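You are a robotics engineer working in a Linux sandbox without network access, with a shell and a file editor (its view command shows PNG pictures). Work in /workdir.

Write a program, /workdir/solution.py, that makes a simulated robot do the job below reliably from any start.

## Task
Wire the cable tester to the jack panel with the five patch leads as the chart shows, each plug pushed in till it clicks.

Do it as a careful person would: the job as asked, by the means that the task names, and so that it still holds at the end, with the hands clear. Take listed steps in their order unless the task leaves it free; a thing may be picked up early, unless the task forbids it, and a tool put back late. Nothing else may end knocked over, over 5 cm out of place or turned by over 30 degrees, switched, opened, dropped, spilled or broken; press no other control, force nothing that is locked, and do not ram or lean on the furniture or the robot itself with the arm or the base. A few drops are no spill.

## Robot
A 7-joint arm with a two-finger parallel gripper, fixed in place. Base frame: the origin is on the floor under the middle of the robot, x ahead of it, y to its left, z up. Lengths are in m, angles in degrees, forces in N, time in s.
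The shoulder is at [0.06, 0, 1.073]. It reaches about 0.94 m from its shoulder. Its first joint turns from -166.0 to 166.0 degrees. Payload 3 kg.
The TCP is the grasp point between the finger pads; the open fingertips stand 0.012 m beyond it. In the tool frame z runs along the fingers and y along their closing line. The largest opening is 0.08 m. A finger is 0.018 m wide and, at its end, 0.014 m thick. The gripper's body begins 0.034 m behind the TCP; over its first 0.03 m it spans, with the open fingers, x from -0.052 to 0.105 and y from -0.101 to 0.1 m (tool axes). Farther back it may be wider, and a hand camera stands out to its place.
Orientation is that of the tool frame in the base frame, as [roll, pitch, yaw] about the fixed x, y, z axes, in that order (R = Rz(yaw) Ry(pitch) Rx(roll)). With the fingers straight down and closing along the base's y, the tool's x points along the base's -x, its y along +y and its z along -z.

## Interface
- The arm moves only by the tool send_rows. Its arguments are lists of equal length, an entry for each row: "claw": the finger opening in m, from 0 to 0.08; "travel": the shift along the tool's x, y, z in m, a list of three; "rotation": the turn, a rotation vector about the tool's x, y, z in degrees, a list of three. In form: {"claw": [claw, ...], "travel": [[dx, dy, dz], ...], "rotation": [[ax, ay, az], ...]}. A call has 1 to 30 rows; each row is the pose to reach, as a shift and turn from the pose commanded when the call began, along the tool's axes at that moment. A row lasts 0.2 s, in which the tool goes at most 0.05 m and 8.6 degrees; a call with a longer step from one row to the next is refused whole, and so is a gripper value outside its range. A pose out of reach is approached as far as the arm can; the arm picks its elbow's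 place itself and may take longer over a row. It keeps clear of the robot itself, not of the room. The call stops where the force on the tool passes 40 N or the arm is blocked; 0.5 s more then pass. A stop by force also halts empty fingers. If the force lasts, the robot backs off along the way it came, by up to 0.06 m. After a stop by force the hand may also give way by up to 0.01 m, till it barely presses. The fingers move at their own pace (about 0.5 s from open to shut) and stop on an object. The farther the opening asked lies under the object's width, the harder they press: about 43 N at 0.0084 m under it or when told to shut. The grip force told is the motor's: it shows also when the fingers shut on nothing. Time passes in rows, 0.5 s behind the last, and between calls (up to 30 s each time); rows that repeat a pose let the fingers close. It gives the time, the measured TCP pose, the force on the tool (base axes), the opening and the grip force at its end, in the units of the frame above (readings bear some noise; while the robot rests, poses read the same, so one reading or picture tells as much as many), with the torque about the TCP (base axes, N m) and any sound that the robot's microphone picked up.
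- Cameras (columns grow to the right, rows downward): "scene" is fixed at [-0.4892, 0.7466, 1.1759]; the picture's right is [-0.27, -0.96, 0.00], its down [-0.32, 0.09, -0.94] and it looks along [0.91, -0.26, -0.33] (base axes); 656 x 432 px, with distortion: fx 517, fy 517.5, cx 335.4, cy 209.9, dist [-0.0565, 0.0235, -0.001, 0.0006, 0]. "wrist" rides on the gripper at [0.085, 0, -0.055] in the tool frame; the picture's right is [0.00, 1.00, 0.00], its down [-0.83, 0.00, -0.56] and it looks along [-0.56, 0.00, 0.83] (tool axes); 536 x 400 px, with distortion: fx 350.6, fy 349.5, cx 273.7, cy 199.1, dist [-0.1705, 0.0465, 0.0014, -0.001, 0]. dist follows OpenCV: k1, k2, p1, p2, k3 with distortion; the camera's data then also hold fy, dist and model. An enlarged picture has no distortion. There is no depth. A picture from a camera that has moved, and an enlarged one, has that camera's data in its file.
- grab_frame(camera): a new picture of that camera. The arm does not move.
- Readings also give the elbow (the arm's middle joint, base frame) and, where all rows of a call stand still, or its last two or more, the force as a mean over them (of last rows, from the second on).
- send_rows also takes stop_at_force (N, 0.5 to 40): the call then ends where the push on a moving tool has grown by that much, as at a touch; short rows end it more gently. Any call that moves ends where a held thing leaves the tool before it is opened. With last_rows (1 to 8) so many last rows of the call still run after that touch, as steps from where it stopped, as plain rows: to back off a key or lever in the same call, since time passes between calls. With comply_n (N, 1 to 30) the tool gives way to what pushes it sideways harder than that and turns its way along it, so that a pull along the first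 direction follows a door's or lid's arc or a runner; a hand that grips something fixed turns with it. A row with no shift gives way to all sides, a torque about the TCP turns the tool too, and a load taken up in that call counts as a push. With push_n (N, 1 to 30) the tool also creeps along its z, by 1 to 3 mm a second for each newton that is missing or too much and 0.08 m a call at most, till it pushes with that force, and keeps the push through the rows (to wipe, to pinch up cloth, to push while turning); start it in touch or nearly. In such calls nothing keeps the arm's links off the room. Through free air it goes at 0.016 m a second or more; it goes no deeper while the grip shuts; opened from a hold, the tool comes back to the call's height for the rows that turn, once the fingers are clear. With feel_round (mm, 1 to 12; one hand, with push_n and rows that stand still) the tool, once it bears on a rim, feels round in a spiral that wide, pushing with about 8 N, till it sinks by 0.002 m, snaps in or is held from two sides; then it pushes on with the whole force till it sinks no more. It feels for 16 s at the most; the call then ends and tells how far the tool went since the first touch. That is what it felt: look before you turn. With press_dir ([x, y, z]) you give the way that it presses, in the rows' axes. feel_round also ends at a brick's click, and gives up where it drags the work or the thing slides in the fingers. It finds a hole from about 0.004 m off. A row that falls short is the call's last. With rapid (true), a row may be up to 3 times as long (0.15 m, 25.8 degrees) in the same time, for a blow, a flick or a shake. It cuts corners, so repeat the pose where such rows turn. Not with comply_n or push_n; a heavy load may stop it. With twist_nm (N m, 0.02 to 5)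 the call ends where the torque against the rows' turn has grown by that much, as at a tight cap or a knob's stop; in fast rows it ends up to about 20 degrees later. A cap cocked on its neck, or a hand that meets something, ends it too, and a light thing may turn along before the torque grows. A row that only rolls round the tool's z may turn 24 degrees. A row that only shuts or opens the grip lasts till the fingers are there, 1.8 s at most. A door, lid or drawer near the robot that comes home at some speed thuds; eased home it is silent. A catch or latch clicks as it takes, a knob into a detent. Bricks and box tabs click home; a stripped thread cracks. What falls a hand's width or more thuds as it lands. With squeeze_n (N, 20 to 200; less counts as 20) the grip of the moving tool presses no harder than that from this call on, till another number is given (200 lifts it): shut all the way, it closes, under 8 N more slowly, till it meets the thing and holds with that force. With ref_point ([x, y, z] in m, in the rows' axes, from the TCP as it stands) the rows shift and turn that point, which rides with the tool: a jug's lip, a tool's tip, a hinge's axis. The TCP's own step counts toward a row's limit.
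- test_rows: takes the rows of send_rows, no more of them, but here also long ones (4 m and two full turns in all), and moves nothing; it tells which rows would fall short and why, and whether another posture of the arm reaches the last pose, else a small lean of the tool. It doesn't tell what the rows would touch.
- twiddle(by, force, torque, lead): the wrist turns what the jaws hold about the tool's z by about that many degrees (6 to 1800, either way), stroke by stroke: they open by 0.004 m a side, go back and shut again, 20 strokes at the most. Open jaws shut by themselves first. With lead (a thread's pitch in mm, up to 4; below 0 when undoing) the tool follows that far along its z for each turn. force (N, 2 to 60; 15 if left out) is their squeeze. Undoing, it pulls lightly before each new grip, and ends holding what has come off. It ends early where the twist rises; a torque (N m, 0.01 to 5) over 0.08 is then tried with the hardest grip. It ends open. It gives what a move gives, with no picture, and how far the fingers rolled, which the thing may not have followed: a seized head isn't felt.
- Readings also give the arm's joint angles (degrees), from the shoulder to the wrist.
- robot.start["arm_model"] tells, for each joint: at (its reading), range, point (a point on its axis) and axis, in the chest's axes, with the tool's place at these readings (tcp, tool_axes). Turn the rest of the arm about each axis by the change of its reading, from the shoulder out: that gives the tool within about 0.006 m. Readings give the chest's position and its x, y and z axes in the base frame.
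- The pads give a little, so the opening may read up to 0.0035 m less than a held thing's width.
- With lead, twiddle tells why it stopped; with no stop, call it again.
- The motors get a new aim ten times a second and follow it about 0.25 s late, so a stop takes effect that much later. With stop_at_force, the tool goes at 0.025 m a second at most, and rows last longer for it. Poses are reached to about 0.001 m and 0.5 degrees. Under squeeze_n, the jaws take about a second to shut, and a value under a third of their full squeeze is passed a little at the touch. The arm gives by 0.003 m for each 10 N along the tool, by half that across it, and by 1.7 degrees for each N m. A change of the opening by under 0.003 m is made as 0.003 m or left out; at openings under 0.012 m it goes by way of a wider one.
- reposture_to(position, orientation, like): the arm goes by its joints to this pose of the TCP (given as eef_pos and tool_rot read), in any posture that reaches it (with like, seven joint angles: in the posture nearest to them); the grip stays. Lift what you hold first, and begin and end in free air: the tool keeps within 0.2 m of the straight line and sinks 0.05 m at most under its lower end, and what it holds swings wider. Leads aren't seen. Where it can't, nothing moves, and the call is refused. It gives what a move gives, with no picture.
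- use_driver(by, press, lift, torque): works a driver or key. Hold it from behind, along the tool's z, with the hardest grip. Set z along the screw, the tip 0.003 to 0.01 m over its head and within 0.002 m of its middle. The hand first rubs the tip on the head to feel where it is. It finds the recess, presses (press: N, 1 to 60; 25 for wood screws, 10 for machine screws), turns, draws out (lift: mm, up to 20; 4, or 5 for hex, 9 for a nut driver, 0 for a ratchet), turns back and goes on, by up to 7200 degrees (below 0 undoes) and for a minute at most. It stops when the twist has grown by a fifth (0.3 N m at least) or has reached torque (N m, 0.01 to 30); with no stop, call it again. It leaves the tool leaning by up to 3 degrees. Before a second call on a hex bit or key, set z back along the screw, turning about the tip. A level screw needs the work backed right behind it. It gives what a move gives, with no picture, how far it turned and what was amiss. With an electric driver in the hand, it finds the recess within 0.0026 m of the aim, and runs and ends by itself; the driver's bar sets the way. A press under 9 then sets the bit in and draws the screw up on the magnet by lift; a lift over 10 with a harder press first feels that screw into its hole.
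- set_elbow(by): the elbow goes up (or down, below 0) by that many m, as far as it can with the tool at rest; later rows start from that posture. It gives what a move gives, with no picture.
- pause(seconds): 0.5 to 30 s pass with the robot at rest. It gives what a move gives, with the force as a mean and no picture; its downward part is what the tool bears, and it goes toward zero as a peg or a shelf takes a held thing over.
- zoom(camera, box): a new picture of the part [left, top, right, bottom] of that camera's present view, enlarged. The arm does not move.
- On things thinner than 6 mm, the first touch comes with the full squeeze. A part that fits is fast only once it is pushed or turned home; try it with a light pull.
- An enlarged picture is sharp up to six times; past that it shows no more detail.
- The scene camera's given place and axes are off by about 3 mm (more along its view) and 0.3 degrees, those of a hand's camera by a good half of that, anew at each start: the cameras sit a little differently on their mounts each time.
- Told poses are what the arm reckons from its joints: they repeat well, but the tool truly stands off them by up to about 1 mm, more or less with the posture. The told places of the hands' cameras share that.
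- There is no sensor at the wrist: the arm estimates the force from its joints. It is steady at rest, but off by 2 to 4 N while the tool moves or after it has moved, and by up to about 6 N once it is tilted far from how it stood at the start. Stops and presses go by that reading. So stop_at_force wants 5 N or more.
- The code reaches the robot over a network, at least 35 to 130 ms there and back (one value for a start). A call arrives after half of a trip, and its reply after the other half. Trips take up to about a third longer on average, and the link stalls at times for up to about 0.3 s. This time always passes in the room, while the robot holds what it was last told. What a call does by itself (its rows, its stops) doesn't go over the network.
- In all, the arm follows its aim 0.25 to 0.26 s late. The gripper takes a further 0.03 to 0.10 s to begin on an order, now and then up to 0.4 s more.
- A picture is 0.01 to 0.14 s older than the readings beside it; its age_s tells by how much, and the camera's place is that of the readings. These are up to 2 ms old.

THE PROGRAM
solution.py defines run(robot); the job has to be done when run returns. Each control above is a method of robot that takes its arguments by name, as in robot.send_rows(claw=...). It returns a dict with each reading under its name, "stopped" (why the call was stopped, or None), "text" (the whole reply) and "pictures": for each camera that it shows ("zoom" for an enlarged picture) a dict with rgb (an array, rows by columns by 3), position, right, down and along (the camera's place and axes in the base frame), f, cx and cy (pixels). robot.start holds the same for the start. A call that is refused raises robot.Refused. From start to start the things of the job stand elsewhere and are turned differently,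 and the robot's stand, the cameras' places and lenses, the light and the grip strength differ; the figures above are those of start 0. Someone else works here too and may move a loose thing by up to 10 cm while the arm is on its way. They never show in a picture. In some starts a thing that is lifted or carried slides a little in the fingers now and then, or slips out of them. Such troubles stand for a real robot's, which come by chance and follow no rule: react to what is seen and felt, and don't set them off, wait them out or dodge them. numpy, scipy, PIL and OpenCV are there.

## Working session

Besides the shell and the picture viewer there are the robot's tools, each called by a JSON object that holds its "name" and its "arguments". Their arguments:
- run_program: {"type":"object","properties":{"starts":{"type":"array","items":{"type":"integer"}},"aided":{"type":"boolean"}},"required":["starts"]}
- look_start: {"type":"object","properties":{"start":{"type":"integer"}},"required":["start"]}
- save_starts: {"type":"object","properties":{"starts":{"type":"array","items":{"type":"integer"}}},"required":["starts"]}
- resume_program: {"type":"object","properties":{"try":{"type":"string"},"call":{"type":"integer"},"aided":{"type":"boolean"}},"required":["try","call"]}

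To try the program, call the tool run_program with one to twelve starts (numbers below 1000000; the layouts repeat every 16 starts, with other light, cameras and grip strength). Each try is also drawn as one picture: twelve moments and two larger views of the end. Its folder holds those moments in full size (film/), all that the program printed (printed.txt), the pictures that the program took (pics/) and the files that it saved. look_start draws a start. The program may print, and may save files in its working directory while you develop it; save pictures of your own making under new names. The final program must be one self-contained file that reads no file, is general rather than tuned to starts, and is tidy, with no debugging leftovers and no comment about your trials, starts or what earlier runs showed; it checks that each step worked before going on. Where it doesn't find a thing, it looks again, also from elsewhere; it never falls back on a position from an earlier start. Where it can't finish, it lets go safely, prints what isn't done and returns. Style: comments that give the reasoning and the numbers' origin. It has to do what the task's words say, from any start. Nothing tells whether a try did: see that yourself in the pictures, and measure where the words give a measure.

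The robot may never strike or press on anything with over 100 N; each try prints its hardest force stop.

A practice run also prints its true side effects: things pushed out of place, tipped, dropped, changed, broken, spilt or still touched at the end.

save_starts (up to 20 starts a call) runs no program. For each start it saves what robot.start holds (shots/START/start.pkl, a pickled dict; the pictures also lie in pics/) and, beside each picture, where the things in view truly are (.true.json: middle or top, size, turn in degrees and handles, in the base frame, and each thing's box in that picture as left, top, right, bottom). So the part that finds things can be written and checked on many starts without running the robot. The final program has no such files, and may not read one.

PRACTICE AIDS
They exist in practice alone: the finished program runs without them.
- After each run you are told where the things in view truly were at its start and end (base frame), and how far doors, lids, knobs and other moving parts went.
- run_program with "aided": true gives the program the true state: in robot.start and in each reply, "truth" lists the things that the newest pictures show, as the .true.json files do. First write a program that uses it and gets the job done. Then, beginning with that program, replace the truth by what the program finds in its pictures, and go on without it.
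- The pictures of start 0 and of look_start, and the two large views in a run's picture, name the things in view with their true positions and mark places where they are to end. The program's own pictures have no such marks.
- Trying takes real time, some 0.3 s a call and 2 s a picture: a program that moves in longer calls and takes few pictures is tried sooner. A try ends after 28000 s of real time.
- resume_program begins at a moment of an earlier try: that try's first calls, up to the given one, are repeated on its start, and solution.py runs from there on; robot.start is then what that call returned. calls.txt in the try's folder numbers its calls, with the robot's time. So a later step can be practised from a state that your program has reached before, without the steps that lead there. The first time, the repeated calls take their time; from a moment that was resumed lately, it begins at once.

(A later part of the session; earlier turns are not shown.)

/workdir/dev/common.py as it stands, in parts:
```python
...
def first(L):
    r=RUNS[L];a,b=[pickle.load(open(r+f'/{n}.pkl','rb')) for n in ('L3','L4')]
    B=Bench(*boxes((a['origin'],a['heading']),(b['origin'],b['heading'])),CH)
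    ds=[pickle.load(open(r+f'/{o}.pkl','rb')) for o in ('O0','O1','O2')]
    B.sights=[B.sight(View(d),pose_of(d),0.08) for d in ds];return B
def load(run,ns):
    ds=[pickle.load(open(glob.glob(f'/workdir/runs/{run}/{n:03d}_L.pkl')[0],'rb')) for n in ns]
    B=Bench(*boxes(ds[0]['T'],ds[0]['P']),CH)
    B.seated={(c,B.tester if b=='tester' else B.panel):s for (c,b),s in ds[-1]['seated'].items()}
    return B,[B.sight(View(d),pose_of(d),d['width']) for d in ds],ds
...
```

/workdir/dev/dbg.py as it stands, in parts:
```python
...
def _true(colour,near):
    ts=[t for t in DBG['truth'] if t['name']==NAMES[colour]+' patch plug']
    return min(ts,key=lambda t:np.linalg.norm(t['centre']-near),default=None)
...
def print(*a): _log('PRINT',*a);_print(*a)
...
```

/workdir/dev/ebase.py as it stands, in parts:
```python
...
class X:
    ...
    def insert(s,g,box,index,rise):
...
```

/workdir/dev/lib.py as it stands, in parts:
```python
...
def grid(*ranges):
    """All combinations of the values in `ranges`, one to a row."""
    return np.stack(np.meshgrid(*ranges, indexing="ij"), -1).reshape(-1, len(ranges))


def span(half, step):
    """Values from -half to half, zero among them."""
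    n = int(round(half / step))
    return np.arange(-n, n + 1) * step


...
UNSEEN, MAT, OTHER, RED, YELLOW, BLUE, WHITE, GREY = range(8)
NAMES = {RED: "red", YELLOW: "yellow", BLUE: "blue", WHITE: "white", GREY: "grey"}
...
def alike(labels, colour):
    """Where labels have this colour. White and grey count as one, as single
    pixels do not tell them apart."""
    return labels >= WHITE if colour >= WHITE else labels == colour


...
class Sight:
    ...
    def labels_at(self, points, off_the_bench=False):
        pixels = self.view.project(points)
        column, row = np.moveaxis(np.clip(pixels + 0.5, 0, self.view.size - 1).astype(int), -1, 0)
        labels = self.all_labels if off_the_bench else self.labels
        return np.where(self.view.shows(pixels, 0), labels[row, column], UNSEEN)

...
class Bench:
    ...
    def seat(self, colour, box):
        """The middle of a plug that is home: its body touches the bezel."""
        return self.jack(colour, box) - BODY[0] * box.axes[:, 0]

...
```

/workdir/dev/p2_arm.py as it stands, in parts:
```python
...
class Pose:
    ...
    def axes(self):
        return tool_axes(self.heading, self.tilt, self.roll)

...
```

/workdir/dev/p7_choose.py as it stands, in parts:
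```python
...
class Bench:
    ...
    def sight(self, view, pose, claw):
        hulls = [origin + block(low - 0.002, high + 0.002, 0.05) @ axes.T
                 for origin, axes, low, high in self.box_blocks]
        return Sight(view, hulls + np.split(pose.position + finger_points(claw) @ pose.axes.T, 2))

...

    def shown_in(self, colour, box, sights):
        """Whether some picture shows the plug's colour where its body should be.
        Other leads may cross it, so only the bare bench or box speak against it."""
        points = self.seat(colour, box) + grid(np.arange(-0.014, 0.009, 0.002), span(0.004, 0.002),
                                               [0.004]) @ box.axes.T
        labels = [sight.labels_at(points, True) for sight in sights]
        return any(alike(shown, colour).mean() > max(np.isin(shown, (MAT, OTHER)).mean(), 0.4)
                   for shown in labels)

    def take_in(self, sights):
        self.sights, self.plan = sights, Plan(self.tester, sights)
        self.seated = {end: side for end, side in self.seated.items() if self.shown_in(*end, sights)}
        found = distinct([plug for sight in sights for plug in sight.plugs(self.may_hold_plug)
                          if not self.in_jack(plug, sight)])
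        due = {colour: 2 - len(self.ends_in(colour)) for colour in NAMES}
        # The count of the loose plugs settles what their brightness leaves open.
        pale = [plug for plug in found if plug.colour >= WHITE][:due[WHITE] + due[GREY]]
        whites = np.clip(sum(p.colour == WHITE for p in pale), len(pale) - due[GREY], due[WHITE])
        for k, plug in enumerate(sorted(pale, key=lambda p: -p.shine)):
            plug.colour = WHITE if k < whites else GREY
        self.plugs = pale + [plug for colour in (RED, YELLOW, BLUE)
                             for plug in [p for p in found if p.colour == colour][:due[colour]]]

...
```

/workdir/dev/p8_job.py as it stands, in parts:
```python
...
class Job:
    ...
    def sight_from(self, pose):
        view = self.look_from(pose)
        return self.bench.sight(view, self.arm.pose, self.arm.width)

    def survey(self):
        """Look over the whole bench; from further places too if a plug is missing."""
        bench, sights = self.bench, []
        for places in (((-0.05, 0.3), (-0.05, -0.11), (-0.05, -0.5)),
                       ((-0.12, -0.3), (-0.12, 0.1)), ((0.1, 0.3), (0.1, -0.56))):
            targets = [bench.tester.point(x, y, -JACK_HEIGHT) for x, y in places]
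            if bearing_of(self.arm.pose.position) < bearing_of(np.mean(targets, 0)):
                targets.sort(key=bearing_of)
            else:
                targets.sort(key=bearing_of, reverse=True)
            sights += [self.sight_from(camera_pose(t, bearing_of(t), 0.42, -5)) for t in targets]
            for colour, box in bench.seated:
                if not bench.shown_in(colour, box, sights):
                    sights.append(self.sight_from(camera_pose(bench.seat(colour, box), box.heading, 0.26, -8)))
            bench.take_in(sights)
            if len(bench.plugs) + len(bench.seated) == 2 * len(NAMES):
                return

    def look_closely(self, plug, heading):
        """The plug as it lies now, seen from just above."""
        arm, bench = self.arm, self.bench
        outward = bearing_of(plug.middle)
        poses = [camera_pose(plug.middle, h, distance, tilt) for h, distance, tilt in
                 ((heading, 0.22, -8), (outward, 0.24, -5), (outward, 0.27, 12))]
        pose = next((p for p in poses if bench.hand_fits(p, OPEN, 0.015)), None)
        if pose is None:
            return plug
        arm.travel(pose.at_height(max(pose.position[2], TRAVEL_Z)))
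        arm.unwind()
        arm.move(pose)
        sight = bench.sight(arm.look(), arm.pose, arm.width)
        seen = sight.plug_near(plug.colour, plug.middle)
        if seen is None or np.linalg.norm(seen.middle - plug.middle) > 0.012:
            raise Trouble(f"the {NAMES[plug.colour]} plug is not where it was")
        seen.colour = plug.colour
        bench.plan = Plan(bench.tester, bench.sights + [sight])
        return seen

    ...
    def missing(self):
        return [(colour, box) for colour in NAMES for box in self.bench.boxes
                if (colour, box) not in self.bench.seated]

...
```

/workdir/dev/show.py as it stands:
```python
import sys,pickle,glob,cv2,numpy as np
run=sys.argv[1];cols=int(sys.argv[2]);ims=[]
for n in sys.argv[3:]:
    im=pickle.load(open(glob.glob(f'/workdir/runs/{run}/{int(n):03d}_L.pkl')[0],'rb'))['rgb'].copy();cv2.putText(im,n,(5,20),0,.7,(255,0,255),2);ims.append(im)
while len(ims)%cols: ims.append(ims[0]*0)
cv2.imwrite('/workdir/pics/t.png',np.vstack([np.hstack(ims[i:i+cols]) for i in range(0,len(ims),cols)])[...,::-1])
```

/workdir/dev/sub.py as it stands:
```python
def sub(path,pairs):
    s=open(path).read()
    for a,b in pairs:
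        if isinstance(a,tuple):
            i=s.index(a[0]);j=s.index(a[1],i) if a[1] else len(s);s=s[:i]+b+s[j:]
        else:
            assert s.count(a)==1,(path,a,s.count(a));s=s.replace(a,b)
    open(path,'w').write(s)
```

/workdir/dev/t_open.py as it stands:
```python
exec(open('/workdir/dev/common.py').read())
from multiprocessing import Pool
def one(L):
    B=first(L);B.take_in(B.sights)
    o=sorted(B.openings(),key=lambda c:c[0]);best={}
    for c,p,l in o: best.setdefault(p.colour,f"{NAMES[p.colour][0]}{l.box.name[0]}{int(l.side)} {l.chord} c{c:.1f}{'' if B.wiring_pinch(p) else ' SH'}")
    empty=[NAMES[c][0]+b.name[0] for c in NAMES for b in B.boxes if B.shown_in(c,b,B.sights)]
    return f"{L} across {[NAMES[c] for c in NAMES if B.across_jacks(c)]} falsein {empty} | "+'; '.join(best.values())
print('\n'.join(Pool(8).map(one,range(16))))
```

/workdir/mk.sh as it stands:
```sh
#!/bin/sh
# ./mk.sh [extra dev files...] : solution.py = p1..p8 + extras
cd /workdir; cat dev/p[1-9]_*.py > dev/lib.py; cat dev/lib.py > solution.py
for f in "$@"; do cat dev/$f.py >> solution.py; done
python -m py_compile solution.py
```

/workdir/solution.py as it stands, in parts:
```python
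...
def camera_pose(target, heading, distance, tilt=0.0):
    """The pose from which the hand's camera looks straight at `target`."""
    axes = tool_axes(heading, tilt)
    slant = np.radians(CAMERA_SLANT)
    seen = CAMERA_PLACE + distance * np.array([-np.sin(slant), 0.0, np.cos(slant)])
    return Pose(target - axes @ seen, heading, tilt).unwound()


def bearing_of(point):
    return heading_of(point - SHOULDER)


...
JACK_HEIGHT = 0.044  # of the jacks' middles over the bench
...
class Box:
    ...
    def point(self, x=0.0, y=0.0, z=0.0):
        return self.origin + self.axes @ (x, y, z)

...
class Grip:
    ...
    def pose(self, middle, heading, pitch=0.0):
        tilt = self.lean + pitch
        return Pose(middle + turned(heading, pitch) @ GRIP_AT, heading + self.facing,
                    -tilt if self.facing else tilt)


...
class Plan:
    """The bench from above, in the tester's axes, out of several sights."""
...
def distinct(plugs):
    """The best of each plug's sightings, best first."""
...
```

```bash
cd /workdir; cat > dev/t_seat.py <<'EOF'
exec(open('/workdir/dev/common.py').read())
import re
from multiprocessing import Pool
jobs=[]
for log in sorted(glob.glob('/workdir/runs/02*/log.txt')):
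    for m in list(re.finditer(r'#(\d+) c\d+\] survey (\d)',open(log).read()))[:15]:
        jobs.append((log.split('/')[-2],list(range(int(m[1])-int(m[2])+1,int(m[1])+1))[:3]))
def one(j):
    B,S,ds=load(*j);out=[]
    for c in NAMES:
        for b in B.boxes:
            pts=B.seat(c,b)+grid(np.arange(-0.014,0.009,0.002),span(0.004,0.002),[0.004])@b.axes.T
            v=[(alike(l,c).mean(),np.isin(l,(MAT,OTHER)).mean()) for l in (s.labels_at(pts,True) for s in S) if (l!=UNSEEN).mean()>.9]
            tr=any(t['name']==NAMES[c]+' patch plug' and np.linalg.norm(t['centre']-B.seat(c,b))<.005 for d in ds for t in d['truth'])
            out.append((c,tr or (c,b) in B.seated,max([a for a,_ in v],default=0),max([a-x for a,x in v],default=-1),len(v),j[0],j[1][0],b.name))
    return out
R=sum(Pool(8).map(one,jobs),[])
for c in NAMES:
    i=sorted((r for r in R if r[0]==c and r[1]),key=lambda r:r[2]);o=sorted((r for r in R if r[0]==c and not r[1]),key=lambda r:-r[2])
    print(NAMES[c],'in',[(round(r[2],2),round(r[3],2),r[5][-2:],r[6]) for r in i[:5]],'\n   out',[(round(r[2],2),round(r[3],2),r[5][-2:],r[6]) for r in o[:6]])
print(collections.Counter(r[4] for r in R))
EOF
python dev/t_seat.py | sed 's/np.float64//g'
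```

```text
red in [((1.0), (1.0), 't3', 23), ((1.0), (1.0), 't3', 28), ((1.0), (1.0), 't3', 28), ((1.0), (1.0), 't3', 33), ((1.0), (1.0), 't3', 33)] 
   out [((0.0), (-0.68), 't3', 8), ((0.0), (-1.0), 't3', 8), ((0.0), (-0.68), 't3', 13), ((0.0), (-1.0), 't3', 13), ((0.0), (-0.6), 't3', 18), ((0.0), (-1.0), 't3', 18)]
yellow in [((1.0), (1.0), 't3', 33), ((1.0), (1.0), 't3', 38), ((1.0), (1.0), 't3', 38), ((1.0), (1.0), 't3', 43), ((1.0), (1.0), 't3', 43)] 
   out [((0.78), (0.57), 't0', 7), ((0.55), (0.1), 't1', 27), ((0.48), (0.0), 't1', 12), ((0.47), (-0.07), 't1', 22), ((0.45), (-0.1), 't1', 17), ((0.4), (-0.2), 't1', 31)]
blue in [((0.57), (0.57), 't1', 71), ((1.0), (1.0), 't3', 57), ((1.0), (1.0), 't3', 62), ((1.0), (1.0), 't3', 62), ((1.0), (1.0), 't9', 64)] 
   out [((0.62), (0.23), 't9', 7), ((0.62), (0.23), 't9', 16), ((0.62), (0.23), 't9', 50), ((0.58), (0.17), 't9', 21), ((0.57), (0.13), 't9', 11), ((0.57), (0.13), 't9', 31)]
white in [((1.0), (1.0), 't3', 13), ((1.0), (1.0), 't3', 18), ((1.0), (1.0), 't3', 18), ((1.0), (1.0), 't3', 23), ((1.0), (1.0), 't3', 23)] 
   out [((0.22), (-0.5), 't7', 17), ((0.2), (-0.57), 't7', 7), ((0.18), (-0.63), 't1', 12), ((0.18), (-0.63), 't1', 17), ((0.18), (-0.6), 't7', 12), ((0.17), (-0.57), 't0', 7)]
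grey in [((0.8), (0.8), 't1', 66), ((1.0), (1.0), 't3', 43), ((1.0), (1.0), 't3', 48), ((1.0), (1.0), 't3', 48), ((1.0), (1.0), 't3', 52)] 
   out [((0.17), (-0.67), 't0', 28), ((0.17), (-0.67), 't5', 17), ((0.15), (-0.7), 't0', 7), ((0.15), (-0.7), 't0', 23), ((0.15), (-0.7), 't0', 32), ((0.15), (-0.7), 't0', 44)]
Counter({2: 831, 1: 556, 3: 3})
```

```bash
cd /workdir && python - <<'EOF'
import sys;sys.path.insert(0,'dev')
from sub import sub
sub('dev/p7_choose.py',[
(("    def shown_in(","        found = distinct("),'''    def shown_in(self, colour, box, sight, most_bare):
        """Whether a picture shows the plug's colour where its body should be.
        Other leads may cross it, so only the bare bench or box speak against it."""
        points = self.seat(colour, box) + grid(np.arange(-0.014, 0.009, 0.002), span(0.004, 0.002),
                                               [0.004]) @ box.axes.T
        shown = sight.labels_at(points, True)
        return alike(shown, colour).mean() > 0.35 and np.isin(shown, (UNSEEN, MAT, OTHER)).mean() < most_bare

    def take_in(self, sights):
        self.sights, self.plan = sights, Plan(self.tester, sights)
''')])
sub('dev/p8_job.py',[(("    def survey(","    def look_closely("),'''    def overview(self, *places):
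        """Sights of these places (x, y in the tester's axes), the nearest end first."""
        targets = sorted((self.bench.tester.point(x, y, -JACK_HEIGHT) for x, y in places), key=bearing_of)
        if bearing_of(self.arm.pose.position) > bearing_of(np.mean(targets, 0)):
            targets.reverse()
        return [self.sight_from(camera_pose(t, bearing_of(t), 0.42, -5)) for t in targets]

    def check_jacks(self, sights):
        """Strike off any plug that has been pulled out again; in doubt, a close look decides."""
        bench = self.bench
        for end in list(bench.seated):
            if not any(bench.shown_in(*end, sight, 0.15) for sight in sights):
                close = self.sight_from(camera_pose(bench.seat(*end), end[1].heading, 0.26, -8))
                if not bench.shown_in(*end, close, 0.4):
                    del bench.seated[end]

    def survey(self):
        """Look over the whole bench; from further places too while a plug is missing."""
        bench = self.bench
        sights = self.overview((-0.05, 0.3), (-0.05, -0.11), (-0.05, -0.5))
        self.check_jacks(sights)
        bench.take_in(sights)
        for places in (((-0.12, -0.3), (-0.12, 0.1)), ((0.1, 0.3), (0.1, -0.56))):
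            if len(bench.plugs) + len(bench.seated) < 2 * len(NAMES):
                bench.take_in(bench.sights + self.overview(*places))

''')])
EOF
./mk.sh dbg; python -m pyflakes solution.py 2>/dev/null | head
```

```text
(no output)
```

{"name": "run_program", "arguments": {"starts": [1,5,10,11,12,13,14,15,0,6,7,9], "aided": true}}

```text
start 1: the program ran to its end; ended at 1169 s after 522 calls; force stops 0; side effects: none; picture: runs/022_start1/film.png
truly, at the start (base frame, m): red patch lead middle [0.203, 0.663, 0.743]; red patch plug middle [0.15, 0.541, 0.746], turned 145.0 degrees; red patch plug middle [0.104, 0.573, 0.746], turned 145.0 degrees; yellow patch lead middle [0.352, 0.525, 0.766]; yellow patch plug middle [0.263, 0.517, 0.746], turned 122.0 degrees; yellow patch plug middle [0.233, 0.564, 0.746], turned 122.0 degrees; white patch lead middle [0.355, 0.359, 0.743]; white patch plug middle [0.476, 0.304, 0.746], turned -126.0 degrees; white patch plug middle [0.443, 0.259, 0.746], turned -126.0 degrees; blue patch lead middle [0.639, 0.265, 0.743]; blue patch plug middle [0.587, 0.151, 0.746], turned 156.0 degrees; blue patch plug middle [0.536, 0.174, 0.746], turned 156.0 degrees; grey patch lead middle [0.817, 0.199, 0.743]; grey patch plug middle [0.755, 0.081, 0.746], turned 140.0 degrees; grey patch plug middle [0.712, 0.117, 0.746], turned 140.0 degrees
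truly, at the end (base frame, m): red patch lead middle [0.369, 0.38, 0.769]; red patch plug middle [0.547, 0.326, 0.785], turned -46.0 degrees; red patch plug middle [0.311, 0.563, 0.785], turned -45.0 degrees; yellow patch lead middle [0.296, 0.43, 0.76]; yellow patch plug middle [0.286, 0.587, 0.785], turned -43.0 degrees; yellow patch plug middle [0.47, 0.403, 0.785], turned -45.0 degrees; white patch lead middle [0.309, 0.406, 0.765]; white patch plug middle [0.445, 0.428, 0.785], turned -46.0 degrees; white patch plug middle [0.336, 0.537, 0.785], turned -44.0 degrees; blue patch lead middle [0.412, 0.352, 0.774]; blue patch plug middle [0.572, 0.301, 0.785], turned -47.0 degrees; blue patch plug middle [0.362, 0.512, 0.785], turned -45.0 degrees; grey patch lead middle [0.365, 0.355, 0.759]; grey patch plug middle [0.495, 0.378, 0.785], turned -47.0 degrees; grey patch plug middle [0.387, 0.486, 0.785], turned -43.0 degrees
Trying again, as the white plug did not click into the panel.
Trying again, as the blue plug did not click into the tester.
Trying again, as the fingers did not get down beside the blue plug.
All five leads are wired as the chart shows.

start 5: the program ran to its end; ended at 818 s after 397 calls; force stops 0; side effects: none; picture: runs/022_start5/film.png
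truly, at the start (base frame, m): red patch lead middle [0.387, 0.663, 0.743]; red patch plug middle [0.267, 0.606, 0.746], turned 103.0 degrees; red patch plug middle [0.254, 0.661, 0.746], turned 103.0 degrees; yellow patch lead middle [0.377, 0.498, 0.743]; yellow patch plug middle [0.266, 0.423, 0.746], turned 110.0 degrees; yellow patch plug middle [0.247, 0.475, 0.746], turned 110.0 degrees; white patch lead middle [0.399, 0.178, 0.743]; white patch plug middle [0.524, 0.133, 0.746], turned -122.0 degrees; white patch plug middle [0.495, 0.085, 0.746], turned -122.0 degrees; blue patch lead middle [0.823, 0.113, 0.743]; blue patch plug middle [0.76, -0.004, 0.746], turned 140.0 degrees; blue patch plug middle [0.717, 0.032, 0.746], turned 139.0 degrees; grey patch lead middle [0.743, -0.032, 0.743]; grey patch plug middle [0.656, -0.062, 0.746], turned 141.0 degrees; grey patch plug middle [0.613, -0.026, 0.746], turned 141.0 degrees
truly, at the end (base frame, m): red patch lead middle [0.441, 0.174, 0.771]; red patch plug middle [0.618, 0.114, 0.785], turned -45.0 degrees; red patch plug middle [0.382, 0.35, 0.785], turned -45.0 degrees; yellow patch lead middle [0.376, 0.216, 0.769]; yellow patch plug middle [0.541, 0.19, 0.785], turned -45.0 degrees; yellow patch plug middle [0.356, 0.376, 0.785], turned -44.0 degrees; white patch lead middle [0.379, 0.181, 0.759]; white patch plug middle [0.407, 0.325, 0.785], turned -45.0 degrees; white patch plug middle [0.516, 0.216, 0.785], turned -45.0 degrees; blue patch lead middle [0.465, 0.122, 0.763]; blue patch plug middle [0.433, 0.299, 0.785], turned -44.0 degrees; blue patch plug middle [0.643, 0.089, 0.785], turned -45.0 degrees; grey patch lead middle [0.409, 0.171, 0.76]; grey patch plug middle [0.458, 0.274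, 0.785], turned -44.0 degrees; grey patch plug middle [0.567, 0.165, 0.785], turned -45.0 degrees
All five leads are wired as the chart shows.

start 10: the program ran to its end; ended at 821 s after 389 calls; force stops 1, the hardest at 40 N; side effects: none; picture: runs/022_start10/film.png
truly, at the start (base frame, m): red patch lead middle [0.69, 0.298, 0.743]; red patch plug middle [0.557, 0.284, 0.746], turned 84.0 degrees; red patch plug middle [0.563, 0.34, 0.746], turned 84.0 degrees; yellow patch lead middle [0.544, 0.114, 0.743]; yellow patch plug middle [0.435, 0.046, 0.746], turned 63.0 degrees; yellow patch plug middle [0.461, 0.096, 0.746], turned 63.0 degrees; white patch lead middle [0.378, -0.084, 0.743]; white patch plug middle [0.476, -0.174, 0.746], turned -145.0 degrees; white patch plug middle [0.431, -0.206, 0.746], turned -145.0 degrees; blue patch lead middle [0.593, -0.395, 0.743]; blue patch plug middle [0.485, -0.447, 0.746], turned 120.0 degrees; blue patch plug middle [0.457, -0.399, 0.746], turned 120.0 degrees; grey patch lead middle [0.515, -0.484, 0.743]; grey patch plug middle [0.407, -0.491, 0.746], turned 110.0 degrees; grey patch plug middle [0.388, -0.438, 0.746], turned 109.0 degrees
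truly, at the end (base frame, m): red patch lead middle [0.426, -0.142, 0.765]; red patch plug middle [0.517, 0.027, 0.785], turned -88.0 degrees; red patch plug middle [0.517, -0.306, 0.785], turned -91.0 degrees; yellow patch lead middle [0.435, -0.077, 0.77]; yellow patch plug middle [0.517, -0.198, 0.785], turned -90.0 degrees; yellow patch plug middle [0.517, 0.064, 0.785], turned -89.0 degrees; white patch lead middle [0.401, -0.102, 0.758]; white patch plug middle [0.517, -0.009, 0.785], turned -88.0 degrees; white patch plug middle [0.517, -0.162, 0.785], turned -90.0 degrees; blue patch lead middle [0.424, -0.17, 0.769]; blue patch plug middle [0.517, -0.044, 0.785], turned -90.0 degrees; blue patch plug middle [0.517, -0.342, 0.785], turned -90.0 degrees; grey patch lead middle [0.408, -0.133, 0.757]; grey patch plug middle [0.517, -0.08, 0.785], turned -89.0 degrees; grey patch plug middle [0.517, -0.234, 0.785], turned -90.0 degrees
All five leads are wired as the chart shows.

start 11: the program ran to its end; ended at 1179 s after 538 calls; force stops 0; side effects: none; picture: runs/022_start11/film.png
truly, at the start (base frame, m): red patch lead middle [0.624, 0.246, 0.744]; red patch plug middle [0.493, 0.214, 0.747], turned 95.0 degrees; red patch plug middle [0.495, 0.269, 0.746], turned 92.0 degrees; yellow patch lead middle [0.63, 0.208, 0.745]; yellow patch plug middle [0.539, 0.118, 0.746], turned 119.0 degrees; yellow patch plug middle [0.504, 0.155, 0.746], turned 124.0 degrees; white patch lead middle [0.558, -0.052, 0.743]; white patch plug middle [0.56, -0.186, 0.746], turned 169.0 degrees; white patch plug middle [0.505, -0.175, 0.746], turned 169.0 degrees; blue patch lead middle [0.632, -0.338, 0.744]; blue patch plug middle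 [0.532, -0.322, 0.746], turned 104.0 degrees; blue patch plug middle [0.518, -0.267, 0.746], turned 104.0 degrees; grey patch lead middle [0.653, -0.438, 0.743]; grey patch plug middle [0.525, -0.473, 0.746], turned 94.0 degrees; grey patch plug middle [0.522, -0.418, 0.746], turned 94.0 degrees
truly, at the end (base frame, m): red patch lead middle [0.533, -0.09, 0.775]; red patch plug middle [0.617, -0.255, 0.785], turned -92.0 degrees; red patch plug middle [0.617, 0.077, 0.785], turned -88.0 degrees; yellow patch lead middle [0.53, -0.016, 0.772]; yellow patch plug middle [0.617, 0.114, 0.785], turned 92.0 degrees; yellow patch plug middle [0.617, -0.148, 0.785], turned 89.0 degrees; white patch lead middle [0.509, -0.034, 0.758]; white patch plug middle [0.617, -0.112, 0.785], turned -91.0 degrees; white patch plug middle [0.617, 0.042, 0.785], turned -89.0 degrees; blue patch lead middle [0.542, -0.146, 0.781]; blue patch plug middle [0.617, -0.292, 0.785], turned -90.0 degrees; blue patch plug middle [0.617, 0.006, 0.785], turned -90.0 degrees; grey patch lead middle [0.508, -0.108, 0.762]; grey patch plug middle [0.617, -0.184, 0.785], turned -91.0 degrees; grey patch plug middle [0.617, -0.03, 0.785], turned -90.0 degrees
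Trying again, as the yellow plug is on its side in the fingers.
Trying again, as the yellow plug is on its side in the fingers.
Trying again, as the blue plug is on its side in the fingers.
Trying again, as the blue plug is on its side in the fingers.
Trying again, as the blue plug cannot be gripped where it lies.
All five leads are wired as the chart shows.

start 12: the program ran to its end; ended at 2221 s after 1025 calls; force stops 0; side effects: none; picture: runs/022_start12/film.png
truly, at the start (base frame, m): red patch lead middle [0.264, 0.462, 0.743]; red patch plug middle [0.171, 0.367, 0.746], turned 124.0 degrees; red patch plug middle [0.14, 0.413, 0.746], turned 123.0 degrees; yellow patch lead middle [0.37, 0.395, 0.811]; yellow patch plug middle [0.341, 0.312, 0.747], turned 133.0 degrees; yellow patch plug middle [0.303, 0.353, 0.748], turned 133.0 degrees; white patch lead middle [0.396, 0.23, 0.743]; white patch plug middle [0.512, 0.156, 0.746], turned -154.0 degrees; white patch plug middle [0.462, 0.131, 0.746], turned -154.0 degrees; blue patch lead middle [0.724, 0.062, 0.743]; blue patch plug middle [0.657, -0.051, 0.746], turned 141.0 degrees; blue patch plug middle [0.614, -0.015, 0.746], turned 141.0 degrees; grey patch lead middle [0.848, -0.069, 0.743]; grey patch plug middle [0.748, -0.158, 0.746], turned 120.0 degrees; grey patch plug middle [0.721, -0.109, 0.746], turned 120.0 degrees
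truly, at the end (base frame, m): red patch lead middle [0.436, 0.172, 0.776]; red patch plug middle [0.618, 0.114, 0.785], turned -45.0 degrees; red patch plug middle [0.381, 0.35, 0.785], turned -45.0 degrees; yellow patch lead middle [0.401, 0.226, 0.774]; yellow patch plug middle [0.356, 0.376, 0.785], turned 135.0 degrees; yellow patch plug middle [0.541, 0.191, 0.785], turned 133.0 degrees; white patch lead middle [0.395, 0.189, 0.761]; white patch plug middle [0.407, 0.324, 0.785], turned -43.0 degrees; white patch plug middle [0.516, 0.216, 0.785], turned 134.0 degrees; blue patch lead middle [0.464, 0.123, 0.762]; blue patch plug middle [0.432, 0.299, 0.785], turned -43.0 degrees; blue patch plug middle [0.643, 0.089, 0.785], turned -47.0 degrees; grey patch lead middle [0.432, 0.128, 0.76]; grey patch plug middle [0.458, 0.274, 0.785], turned -45.0 degrees; grey patch plug middle [0.567, 0.165, 0.785], turned -45.0 degrees
Trying again, as the fingers missed the yellow plug.
Trying again, as the yellow plug is on its side in the fingers.
Trying again, as the fingers missed the yellow plug.
Trying again, as the fingers missed the yellow plug.
Trying again, as the fingers missed the yellow plug.
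Trying again, as the fingers missed the yellow plug.
Trying again, as the fingers missed the yellow plug.
Trying again, as the fingers missed the yellow plug.
Trying again, as the fingers missed the yellow plug.
Trying again, as the fingers did not get down beside the yellow plug.
Trying again, as the yellow plug is on its side in the fingers.
Trying again, as the fingers did not get down beside the yellow plug.
Trying again, as the yellow plug is on its side in the fingers.
Trying again, as the yellow plug is on its side in the fingers.
Trying again, as the arm fell short of the tester.
Trying again, as the yellow plug is on its side in the fingers.
Trying again, as the yellow plug is on its side in the fingers.
Trying again, as the fingers did not get down beside the yellow plug.
Trying again, as the yellow plug is on its side in the fingers.
All five leads are wired as the chart shows.

start 13: the program ran to its end; ended at 2453 s after 892 calls; force stops 0; side effects: none; picture: runs/022_start13/film.png
truly, at the start (base frame, m): red patch lead middle [0.224, 0.561, 0.743]; red patch plug middle [0.148, 0.453, 0.746], turned 136.0 degrees; red patch plug middle [0.115, 0.485, 0.746], turned 133.0 degrees; yellow patch lead middle [0.316, 0.565, 0.744]; yellow patch plug middle [0.274, 0.435, 0.746], turned 156.0 degrees; yellow patch plug middle [0.264, 0.456, 0.746], turned 169.0 degrees; white patch lead middle [0.327, 0.233, 0.743]; white patch plug middle [0.435, 0.154, 0.746], turned -138.0 degrees; white patch plug middle [0.394, 0.117, 0.746], turned -138.0 degrees; blue patch lead middle [0.634, 0.073, 0.744]; blue patch plug middle [0.582, 0.034, 0.746], turned 175.0 degrees; blue patch plug middle [0.526, 0.038, 0.746], turned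 175.0 degrees; grey patch lead middle [0.88, 0.114, 0.743]; grey patch plug middle [0.889, -0.019, 0.746], turned 172.0 degrees; grey patch plug middle [0.834, -0.011, 0.746], turned 172.0 degrees
truly, at the end (base frame, m): red patch lead middle [0.445, 0.178, 0.771]; red patch plug middle [0.617, 0.114, 0.785], turned -46.0 degrees; red patch plug middle [0.382, 0.35, 0.785], turned -45.0 degrees; yellow patch lead middle [0.315, 0.562, 0.743]; yellow patch plug middle [0.274, 0.435, 0.746], turned 156.0 degrees; yellow patch plug middle [0.26, 0.45, 0.746], turned 167.0 degrees; white patch lead middle [0.376, 0.185, 0.756]; white patch plug middle [0.407, 0.325, 0.785], turned -45.0 degrees; white patch plug middle [0.516, 0.216, 0.785], turned -45.0 degrees; blue patch lead middle [0.47, 0.131, 0.76]; blue patch plug middle [0.643, 0.089, 0.785], turned 134.0 degrees; blue patch plug middle [0.432, 0.299, 0.785], turned -44.0 degrees; grey patch lead middle [0.427, 0.131, 0.761]; grey patch plug middle [0.458, 0.274, 0.785], turned -45.0 degrees; grey patch plug middle [0.567, 0.165, 0.785], turned -45.0 degrees
Trying again, as the fingers missed the blue plug.
Trying again, as 0.1013878551524664 is not a number from 0 to 0.08.
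Trying again, as 0.1013878551524664 is not a number from 0 to 0.08.
Trying again, as 0.1013878551524664 is not a number from 0 to 0.08.
Trying again, as the yellow plug is not where it was.
Trying again, as 0.1013878551524664 is not a number from 0 to 0.08.
Trying again, as 0.1013878551524664 is not a number from 0 to 0.08.
Trying again, as 0.1013878551524664 is not a number from 0 to 0.08.
Trying again, as 0.1013878551524664 is not a number from 0 to 0.08.
Trying again, as 0.1013878551524664 is not a number from 0 to 0.08.
Trying again, as 0.1013878551524664 is not a number from 0 to 0.08.
Trying again, as 0.1013878551524664 is not a number from 0 to 0.08.
Trying again, as 0.1013878551524664 is not a number from 0 to 0.08.
Trying again, as 0.1013878551524664 is not a number from 0 to 0.08.
Trying again, as 0.1013878551524664 is not a number from 0 to 0.08.
Trying again, as 0.1013878551524664 is not a number from 0 to 0.08.
Trying again, as 0.1013878551524664 is not a number from 0 to 0.08.
Trying again, as 0.1013878551524664 is not a number from 0 to 0.08.
Trying again, as 0.1013878551524664 is not a number from 0 to 0.08.
Trying again, as 0.1013878551524664 is not a number from 0 to 0.08.
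Trying again, as 0.1013878551524664 is not a number from 0 to 0.08.
Trying again, as 0.1013878551524664 is not a number from 0 to 0.08.
Trying again, as 0.1013878551524664 is not a number from 0 to 0.08.
Trying again, as 0.1013878551524664 is not a number from 0 to 0.08.
Trying again, as 0.1013878551524664 is not a number from 0 to 0.08.
Trying again, as the yellow plug is not where it was.
Trying again, as 0.1013878551524664 is not a number from 0 to 0.08.
Trying again, as 0.1013878551524664 is not a number from 0 to 0.08.
Trying again, as 0.1013878551524664 is not a number from 0 to 0.08.
Trying again, as 0.1013878551524664 is not a number from 0 to 0.08.
Not done: the yellow lead is not in the tester.
Not done: the yellow lead is not in the panel.

start 14: the program ran to its end; ended at 777 s after 377 calls; force stops 0; side effects: none; picture: runs/022_start14/film.png
truly, at the start (base frame, m): red patch lead middle [0.601, 0.381, 0.743]; red patch plug middle [0.51, 0.283, 0.746], turned 125.0 degrees; red patch plug middle [0.478, 0.329, 0.746], turned 125.0 degrees; yellow patch lead middle [0.58, 0.196, 0.743]; yellow patch plug middle [0.459, 0.142, 0.746], turned 102.0 degrees; yellow patch plug middle [0.447, 0.197, 0.746], turned 102.0 degrees; white patch lead middle [0.473, -0.169, 0.743]; white patch plug middle [0.495, -0.301, 0.746], turned 178.0 degrees; white patch plug middle [0.439, -0.299, 0.746], turned 178.0 degrees; blue patch lead middle [0.629, -0.37, 0.743]; blue patch plug middle [0.534, -0.455, 0.746], turned 128.0 degrees; blue patch plug middle [0.499, -0.411, 0.746], turned 128.0 degrees; grey patch lead middle [0.53, -0.558, 0.743]; grey patch plug middle [0.403, -0.516, 0.746], turned 60.0 degrees; grey patch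 plug middle [0.431, -0.468, 0.746], turned 60.0 degrees
truly, at the end (base frame, m): red patch lead middle [0.435, -0.139, 0.769]; red patch plug middle [0.517, -0.306, 0.785], turned -91.0 degrees; red patch plug middle [0.517, 0.028, 0.785], turned -89.0 degrees; yellow patch lead middle [0.408, -0.067, 0.761]; yellow patch plug middle [0.517, 0.064, 0.785], turned -89.0 degrees; yellow patch plug middle [0.517, -0.197, 0.785], turned -92.0 degrees; white patch lead middle [0.395, -0.083, 0.759]; white patch plug middle [0.517, -0.008, 0.785], turned -90.0 degrees; white patch plug middle [0.517, -0.162, 0.785], turned -91.0 degrees; blue patch lead middle [0.416, -0.186, 0.768]; blue patch plug middle [0.517, -0.044, 0.785], turned -90.0 degrees; blue patch plug middle [0.517, -0.342, 0.786], turned -91.0 degrees; grey patch lead middle [0.396, -0.155, 0.757]; grey patch plug middle [0.517, -0.08, 0.785], turned -90.0 degrees; grey patch plug middle [0.517, -0.234, 0.785], turned -91.0 degrees
Trying again, as the blue plug slipped out of the fingers.
All five leads are wired as the chart shows.

start 15: the program ran to its end; ended at 1933 s after 930 calls; force stops 0; side effects: none; picture: runs/022_start15/film.png
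truly, at the start (base frame, m): red patch lead middle [0.254, 0.492, 0.743]; red patch plug middle [0.189, 0.37, 0.746], turned 119.0 degrees; red patch plug middle [0.162, 0.419, 0.746], turned 119.0 degrees; yellow patch lead middle [0.42, 0.514, 0.743]; yellow patch plug middle [0.308, 0.436, 0.746], turned 104.0 degrees; yellow patch plug middle [0.295, 0.49, 0.746], turned 104.0 degrees; white patch lead middle [0.457, 0.243, 0.743]; white patch plug middle [0.548, 0.14, 0.746], turned -165.0 degrees; white patch plug middle [0.494, 0.125, 0.746], turned -165.0 degrees; blue patch lead middle [0.697, 0.07, 0.745]; blue patch plug middle [0.625, 0.047, 0.746], turned 156.0 degrees; blue patch plug middle [0.573, 0.07, 0.746], turned 156.0 degrees; grey patch lead middle [0.763, -0.013, 0.743]; grey patch plug middle [0.67, -0.108, 0.746], turned 124.0 degrees; grey patch plug middle [0.639, -0.062, 0.746], turned 124.0 degrees
truly, at the end (base frame, m): red patch lead middle [0.44, 0.174, 0.773]; red patch plug middle [0.617, 0.114, 0.784], turned -47.0 degrees; red patch plug middle [0.382, 0.35, 0.785], turned -43.0 degrees; yellow patch lead middle [0.377, 0.201, 0.765]; yellow patch plug middle [0.356, 0.375, 0.785], turned -44.0 degrees; yellow patch plug middle [0.541, 0.19, 0.785], turned -46.0 degrees; white patch lead middle [0.397, 0.169, 0.759]; white patch plug middle [0.407, 0.324, 0.785], turned -44.0 degrees; white patch plug middle [0.516, 0.216, 0.785], turned -45.0 degrees; blue patch lead middle [0.675, 0.014, 0.744]; blue patch plug middle [0.586, -0.031, 0.746], turned 158.0 degrees; blue patch plug middle [0.571, 0.073, 0.746], turned 140.0 degrees; grey patch lead middle [0.428, 0.132, 0.756]; grey patch plug middle [0.458, 0.273,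 0.785], turned -44.0 degrees; grey patch plug middle [0.566, 0.165, 0.785], turned -46.0 degrees
Trying again, as the fingers did not get down beside the blue plug.
Trying again, as the fingers did not get down beside the blue plug.
Trying again, as the fingers did not get down beside the blue plug.
Trying again, as the fingers did not get down beside the blue plug.
Trying again, as the fingers did not get down beside the blue plug.
Trying again, as the fingers did not get down beside the blue plug.
Trying again, as the fingers did not get down beside the blue plug.
Trying again, as the fingers did not get down beside the blue plug.
Trying again, as the fingers did not get down beside the blue plug.
Trying again, as the fingers did not get down beside the blue plug.
Trying again, as the fingers did not get down beside the blue plug.
Trying again, as the fingers did not get down beside the blue plug.
Trying again, as the fingers did not get down beside the blue plug.
Trying again, as the fingers did not get down beside the blue plug.
Trying again, as the fingers did not get down beside the blue plug.
Trying again, as the fingers did not get down beside the blue plug.
Trying again, as the fingers did not get down beside the blue plug.
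Trying again, as the fingers did not get down beside the blue plug.
Trying again, as the fingers did not get down beside the blue plug.
Trying again, as the fingers did not get down beside the blue plug.
Trying again, as the fingers did not get down beside the blue plug.
Trying again, as the fingers did not get down beside the blue plug.
Trying again, as the fingers did not get down beside the blue plug.
Trying again, as the fingers did not get down beside the blue plug.
Trying again, as the fingers did not get down beside the blue plug.
Trying again, as the fingers did not get down beside the blue plug.
Trying again, as the fingers did not get down beside the blue plug.
Trying again, as the fingers did not get down beside the blue plug.
Trying again, as the fingers did not get down beside the blue plug.
Not done: the blue lead is not in the tester.
Not done: the blue lead is not in the panel.

start 0: the program ran to its end; ended at 1768 s after 811 calls; force stops 0; side effects: none; picture: runs/022_start0/film.png
truly, at the start (base frame, m): red patch lead middle [0.281, 0.787, 0.743]; red patch plug middle [0.161, 0.729, 0.746], turned 104.0 degrees; red patch plug middle [0.148, 0.784, 0.746], turned 104.0 degrees; yellow patch lead middle [0.3, 0.542, 0.796]; yellow patch plug middle [0.228, 0.47, 0.747], turned 127.0 degrees; yellow patch plug middle [0.195, 0.514, 0.747], turned 127.0 degrees; white patch lead middle [0.272, 0.456, 0.743]; white patch plug middle [0.353, 0.428, 0.746], turned -118.0 degrees; white patch plug middle [0.327, 0.378, 0.746], turned -118.0 degrees; blue patch lead middle [0.58, 0.277, 0.744]; blue patch plug middle [0.523, 0.228, 0.746], turned 172.0 degrees; blue patch plug middle [0.468, 0.235, 0.746], turned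 172.0 degrees; grey patch lead middle [0.681, 0.231, 0.743]; grey patch plug middle [0.635, 0.121, 0.746], turned 165.0 degrees; grey patch plug middle [0.581, 0.136, 0.746], turned 165.0 degrees
truly, at the end (base frame, m): red patch lead middle [0.369, 0.38, 0.772]; red patch plug middle [0.547, 0.326, 0.785], turned -46.0 degrees; red patch plug middle [0.311, 0.562, 0.785], turned -45.0 degrees; yellow patch lead middle [0.303, 0.416, 0.76]; yellow patch plug middle [0.285, 0.588, 0.785], turned -44.0 degrees; yellow patch plug middle [0.47, 0.403, 0.785], turned -46.0 degrees; white patch lead middle [0.316, 0.424, 0.756]; white patch plug middle [0.336, 0.537, 0.785], turned -45.0 degrees; white patch plug middle [0.445, 0.428, 0.785], turned -46.0 degrees; blue patch lead middle [0.42, 0.353, 0.779]; blue patch plug middle [0.572, 0.301, 0.785], turned -45.0 degrees; blue patch plug middle [0.362, 0.511, 0.785], turned -44.0 degrees; grey patch lead middle [0.369, 0.352, 0.758]; grey patch plug middle [0.496, 0.377, 0.785], turned -45.0 degrees; grey patch plug middle [0.387, 0.486, 0.785], turned -44.0 degrees
Trying again, as the fingers missed the yellow plug.
Trying again, as the fingers missed the yellow plug.
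Trying again, as the fingers missed the yellow plug.
Trying again, as the fingers missed the yellow plug.
Trying again, as the fingers missed the yellow plug.
Trying again, as the fingers missed the yellow plug.
Trying again, as the fingers missed the yellow plug.
Trying again, as the fingers missed the yellow plug.
Trying again, as the fingers missed the yellow plug.
Trying again, as the fingers missed the yellow plug.
Trying again, as the fingers missed the yellow plug.
Trying again, as the fingers missed the yellow plug.
Trying again, as the fingers missed the yellow plug.
Trying again, as the yellow plug is on its side in the fingers.
Trying again, as the yellow plug is on its side in the fingers.
Trying again, as the yellow plug is on its side in the fingers.
All five leads are wired as the chart shows.

start 6: the program ran to its end; ended at 1141 s after 507 calls; force stops 0; side effects: none; picture: runs/022_start6/film.png
truly, at the start (base frame, m): red patch lead middle [0.187, 0.616, 0.743]; red patch plug middle [0.163, 0.484, 0.746], turned 158.0 degrees; red patch plug middle [0.111, 0.505, 0.746], turned 158.0 degrees; yellow patch lead middle [0.366, 0.491, 0.743]; yellow patch plug middle [0.275, 0.39, 0.746], turned 120.0 degrees; yellow patch plug middle [0.247, 0.439, 0.746], turned 120.0 degrees; white patch lead middle [0.397, 0.303, 0.743]; white patch plug middle [0.5, 0.216, 0.746], turned -145.0 degrees; white patch plug middle [0.454, 0.184, 0.746], turned -145.0 degrees; blue patch lead middle [0.745, 0.041, 0.744]; blue patch plug middle [0.622, -0.01, 0.746], turned 101.0 degrees; blue patch plug middle [0.612, 0.045, 0.746], turned 100.0 degrees; grey patch lead middle [0.837, 0.022, 0.744]; grey patch plug middle [0.842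, -0.111, 0.746], turned 170.0 degrees; grey patch plug middle [0.787, -0.101, 0.747], turned 170.0 degrees
truly, at the end (base frame, m): red patch lead middle [0.435, 0.167, 0.765]; red patch plug middle [0.382, 0.35, 0.785], turned -44.0 degrees; red patch plug middle [0.617, 0.114, 0.785], turned -47.0 degrees; yellow patch lead middle [0.378, 0.216, 0.77]; yellow patch plug middle [0.541, 0.19, 0.785], turned -45.0 degrees; yellow patch plug middle [0.356, 0.376, 0.785], turned -44.0 degrees; white patch lead middle [0.38, 0.18, 0.757]; white patch plug middle [0.407, 0.325, 0.785], turned -44.0 degrees; white patch plug middle [0.515, 0.216, 0.785], turned -46.0 degrees; blue patch lead middle [0.464, 0.122, 0.767]; blue patch plug middle [0.432, 0.299, 0.785], turned -45.0 degrees; blue patch plug middle [0.643, 0.089, 0.785], turned -45.0 degrees; grey patch lead middle [0.425, 0.133, 0.76]; grey patch plug middle [0.458, 0.274, 0.785], turned -44.0 degrees; grey patch plug middle [0.566, 0.165, 0.785], turned -46.0 degrees
Trying again, as the blue plug cannot be gripped where it lies.
Trying again, as the blue plug cannot be gripped where it lies.
Trying again, as the blue plug cannot be gripped where it lies.
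All five leads are wired as the chart shows.

start 7: the program ran to its end; ended at 652 s after 308 calls; force stops 0; side effects: none; picture: runs/022_start7/film.png
truly, at the start (base frame, m): red patch lead middle [0.204, 0.548, 0.743]; red patch plug middle [0.166, 0.42, 0.746], turned 152.0 degrees; red patch plug middle [0.117, 0.446, 0.746], turned 152.0 degrees; yellow patch lead middle [0.364, 0.516, 0.743]; yellow patch plug middle [0.261, 0.431, 0.746], turned 117.0 degrees; yellow patch plug middle [0.236, 0.481, 0.746], turned 117.0 degrees; white patch lead middle [0.498, 0.179, 0.743]; white patch plug middle [0.569, 0.062, 0.746], turned -170.0 degrees; white patch plug middle [0.514, 0.052, 0.746], turned -170.0 degrees; blue patch lead middle [0.762, 0.02, 0.746]; blue patch plug middle [0.662, -0.076, 0.747], turned 123.0 degrees; blue patch plug middle [0.639, -0.017, 0.747], turned 122.0 degrees; grey patch lead middle [0.759, -0.011, 0.743]; grey patch plug middle [0.769, -0.143, 0.746], turned 170.0 degrees; grey patch plug middle [0.713, -0.137, 0.746], turned 173.0 degrees; wiring chart middle [0.662, 0.546, 0.873], turned -44.0 degrees
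truly, at the end (base frame, m): red patch lead middle [0.44, 0.174, 0.77]; red patch plug middle [0.617, 0.114, 0.785], turned -46.0 degrees; red patch plug middle [0.381, 0.35, 0.785], turned -45.0 degrees; yellow patch lead middle [0.376, 0.201, 0.762]; yellow patch plug middle [0.356, 0.376, 0.785], turned -45.0 degrees; yellow patch plug middle [0.541, 0.191, 0.785], turned -45.0 degrees; white patch lead middle [0.374, 0.185, 0.76]; white patch plug middle [0.407, 0.325, 0.785], turned -45.0 degrees; white patch plug middle [0.516, 0.216, 0.785], turned -46.0 degrees; blue patch lead middle [0.463, 0.123, 0.764]; blue patch plug middle [0.433, 0.299, 0.785], turned -44.0 degrees; blue patch plug middle [0.643, 0.089, 0.785], turned -47.0 degrees; grey patch lead middle [0.425, 0.135, 0.756]; grey patch plug middle [0.458, 0.274, 0.785], turned -45.0 degrees; grey patch plug middle [0.566, 0.165, 0.785], turned -46.0 degrees
All five leads are wired as the chart shows.

start 9: the program ran to its end; ended at 876 s after 402 calls; force stops 2, the hardest at 50 N; side effects: none; picture: runs/022_start9/film.png
truly, at the start (base frame, m): red patch lead middle [0.567, 0.293, 0.743]; red patch plug middle [0.436, 0.326, 0.746], turned 64.0 degrees; red patch plug middle [0.463, 0.374, 0.746], turned 64.0 degrees; yellow patch lead middle [0.641, 0.198, 0.743]; yellow patch plug middle [0.509, 0.175, 0.746], turned 89.0 degrees; yellow patch plug middle [0.512, 0.232, 0.746], turned 84.0 degrees; white patch lead middle [0.379, -0.045, 0.743]; white patch plug middle [0.425, -0.17, 0.746], turned -172.0 degrees; white patch plug middle [0.37, -0.178, 0.746], turned -172.0 degrees; blue patch lead middle [0.563, -0.353, 0.743]; blue patch plug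 middle [0.462, -0.324, 0.746], turned 93.0 degrees; blue patch plug middle [0.458, -0.268, 0.746], turned 93.0 degrees; grey patch lead middle [0.635, -0.479, 0.743]; grey patch plug middle [0.506, -0.513, 0.746], turned 93.0 degrees; grey patch plug middle [0.503, -0.457, 0.746], turned 93.0 degrees
truly, at the end (base frame, m): red patch lead middle [0.451, -0.102, 0.769]; red patch plug middle [0.516, -0.256, 0.785], turned -91.0 degrees; red patch plug middle [0.517, 0.078, 0.785], turned -89.0 degrees; yellow patch lead middle [0.407, -0.018, 0.764]; yellow patch plug middle [0.517, 0.114, 0.785], turned -89.0 degrees; yellow patch plug middle [0.517, -0.148, 0.785], turned -90.0 degrees; white patch lead middle [0.396, -0.039, 0.756]; white patch plug middle [0.517, 0.042, 0.785], turned -90.0 degrees; white patch plug middle [0.517, -0.112, 0.785], turned -90.0 degrees; blue patch lead middle [0.436, -0.136, 0.769]; blue patch plug middle [0.517, -0.292, 0.785], turned -90.0 degrees; blue patch plug middle [0.517, 0.006, 0.785], turned -90.0 degrees; grey patch lead middle [0.416, -0.088, 0.759]; grey patch plug middle [0.517, -0.184, 0.785], turned -91.0 degrees; grey patch plug middle [0.517, -0.03, 0.785], turned -89.0 degrees
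Trying again, as the arm was stopped: stopped in row 4: the force on the tool passed its limit at 50 N (the readings are from after the stop); the commanded pose is now the measured one.
All five leads are wired as the chart shows.
```

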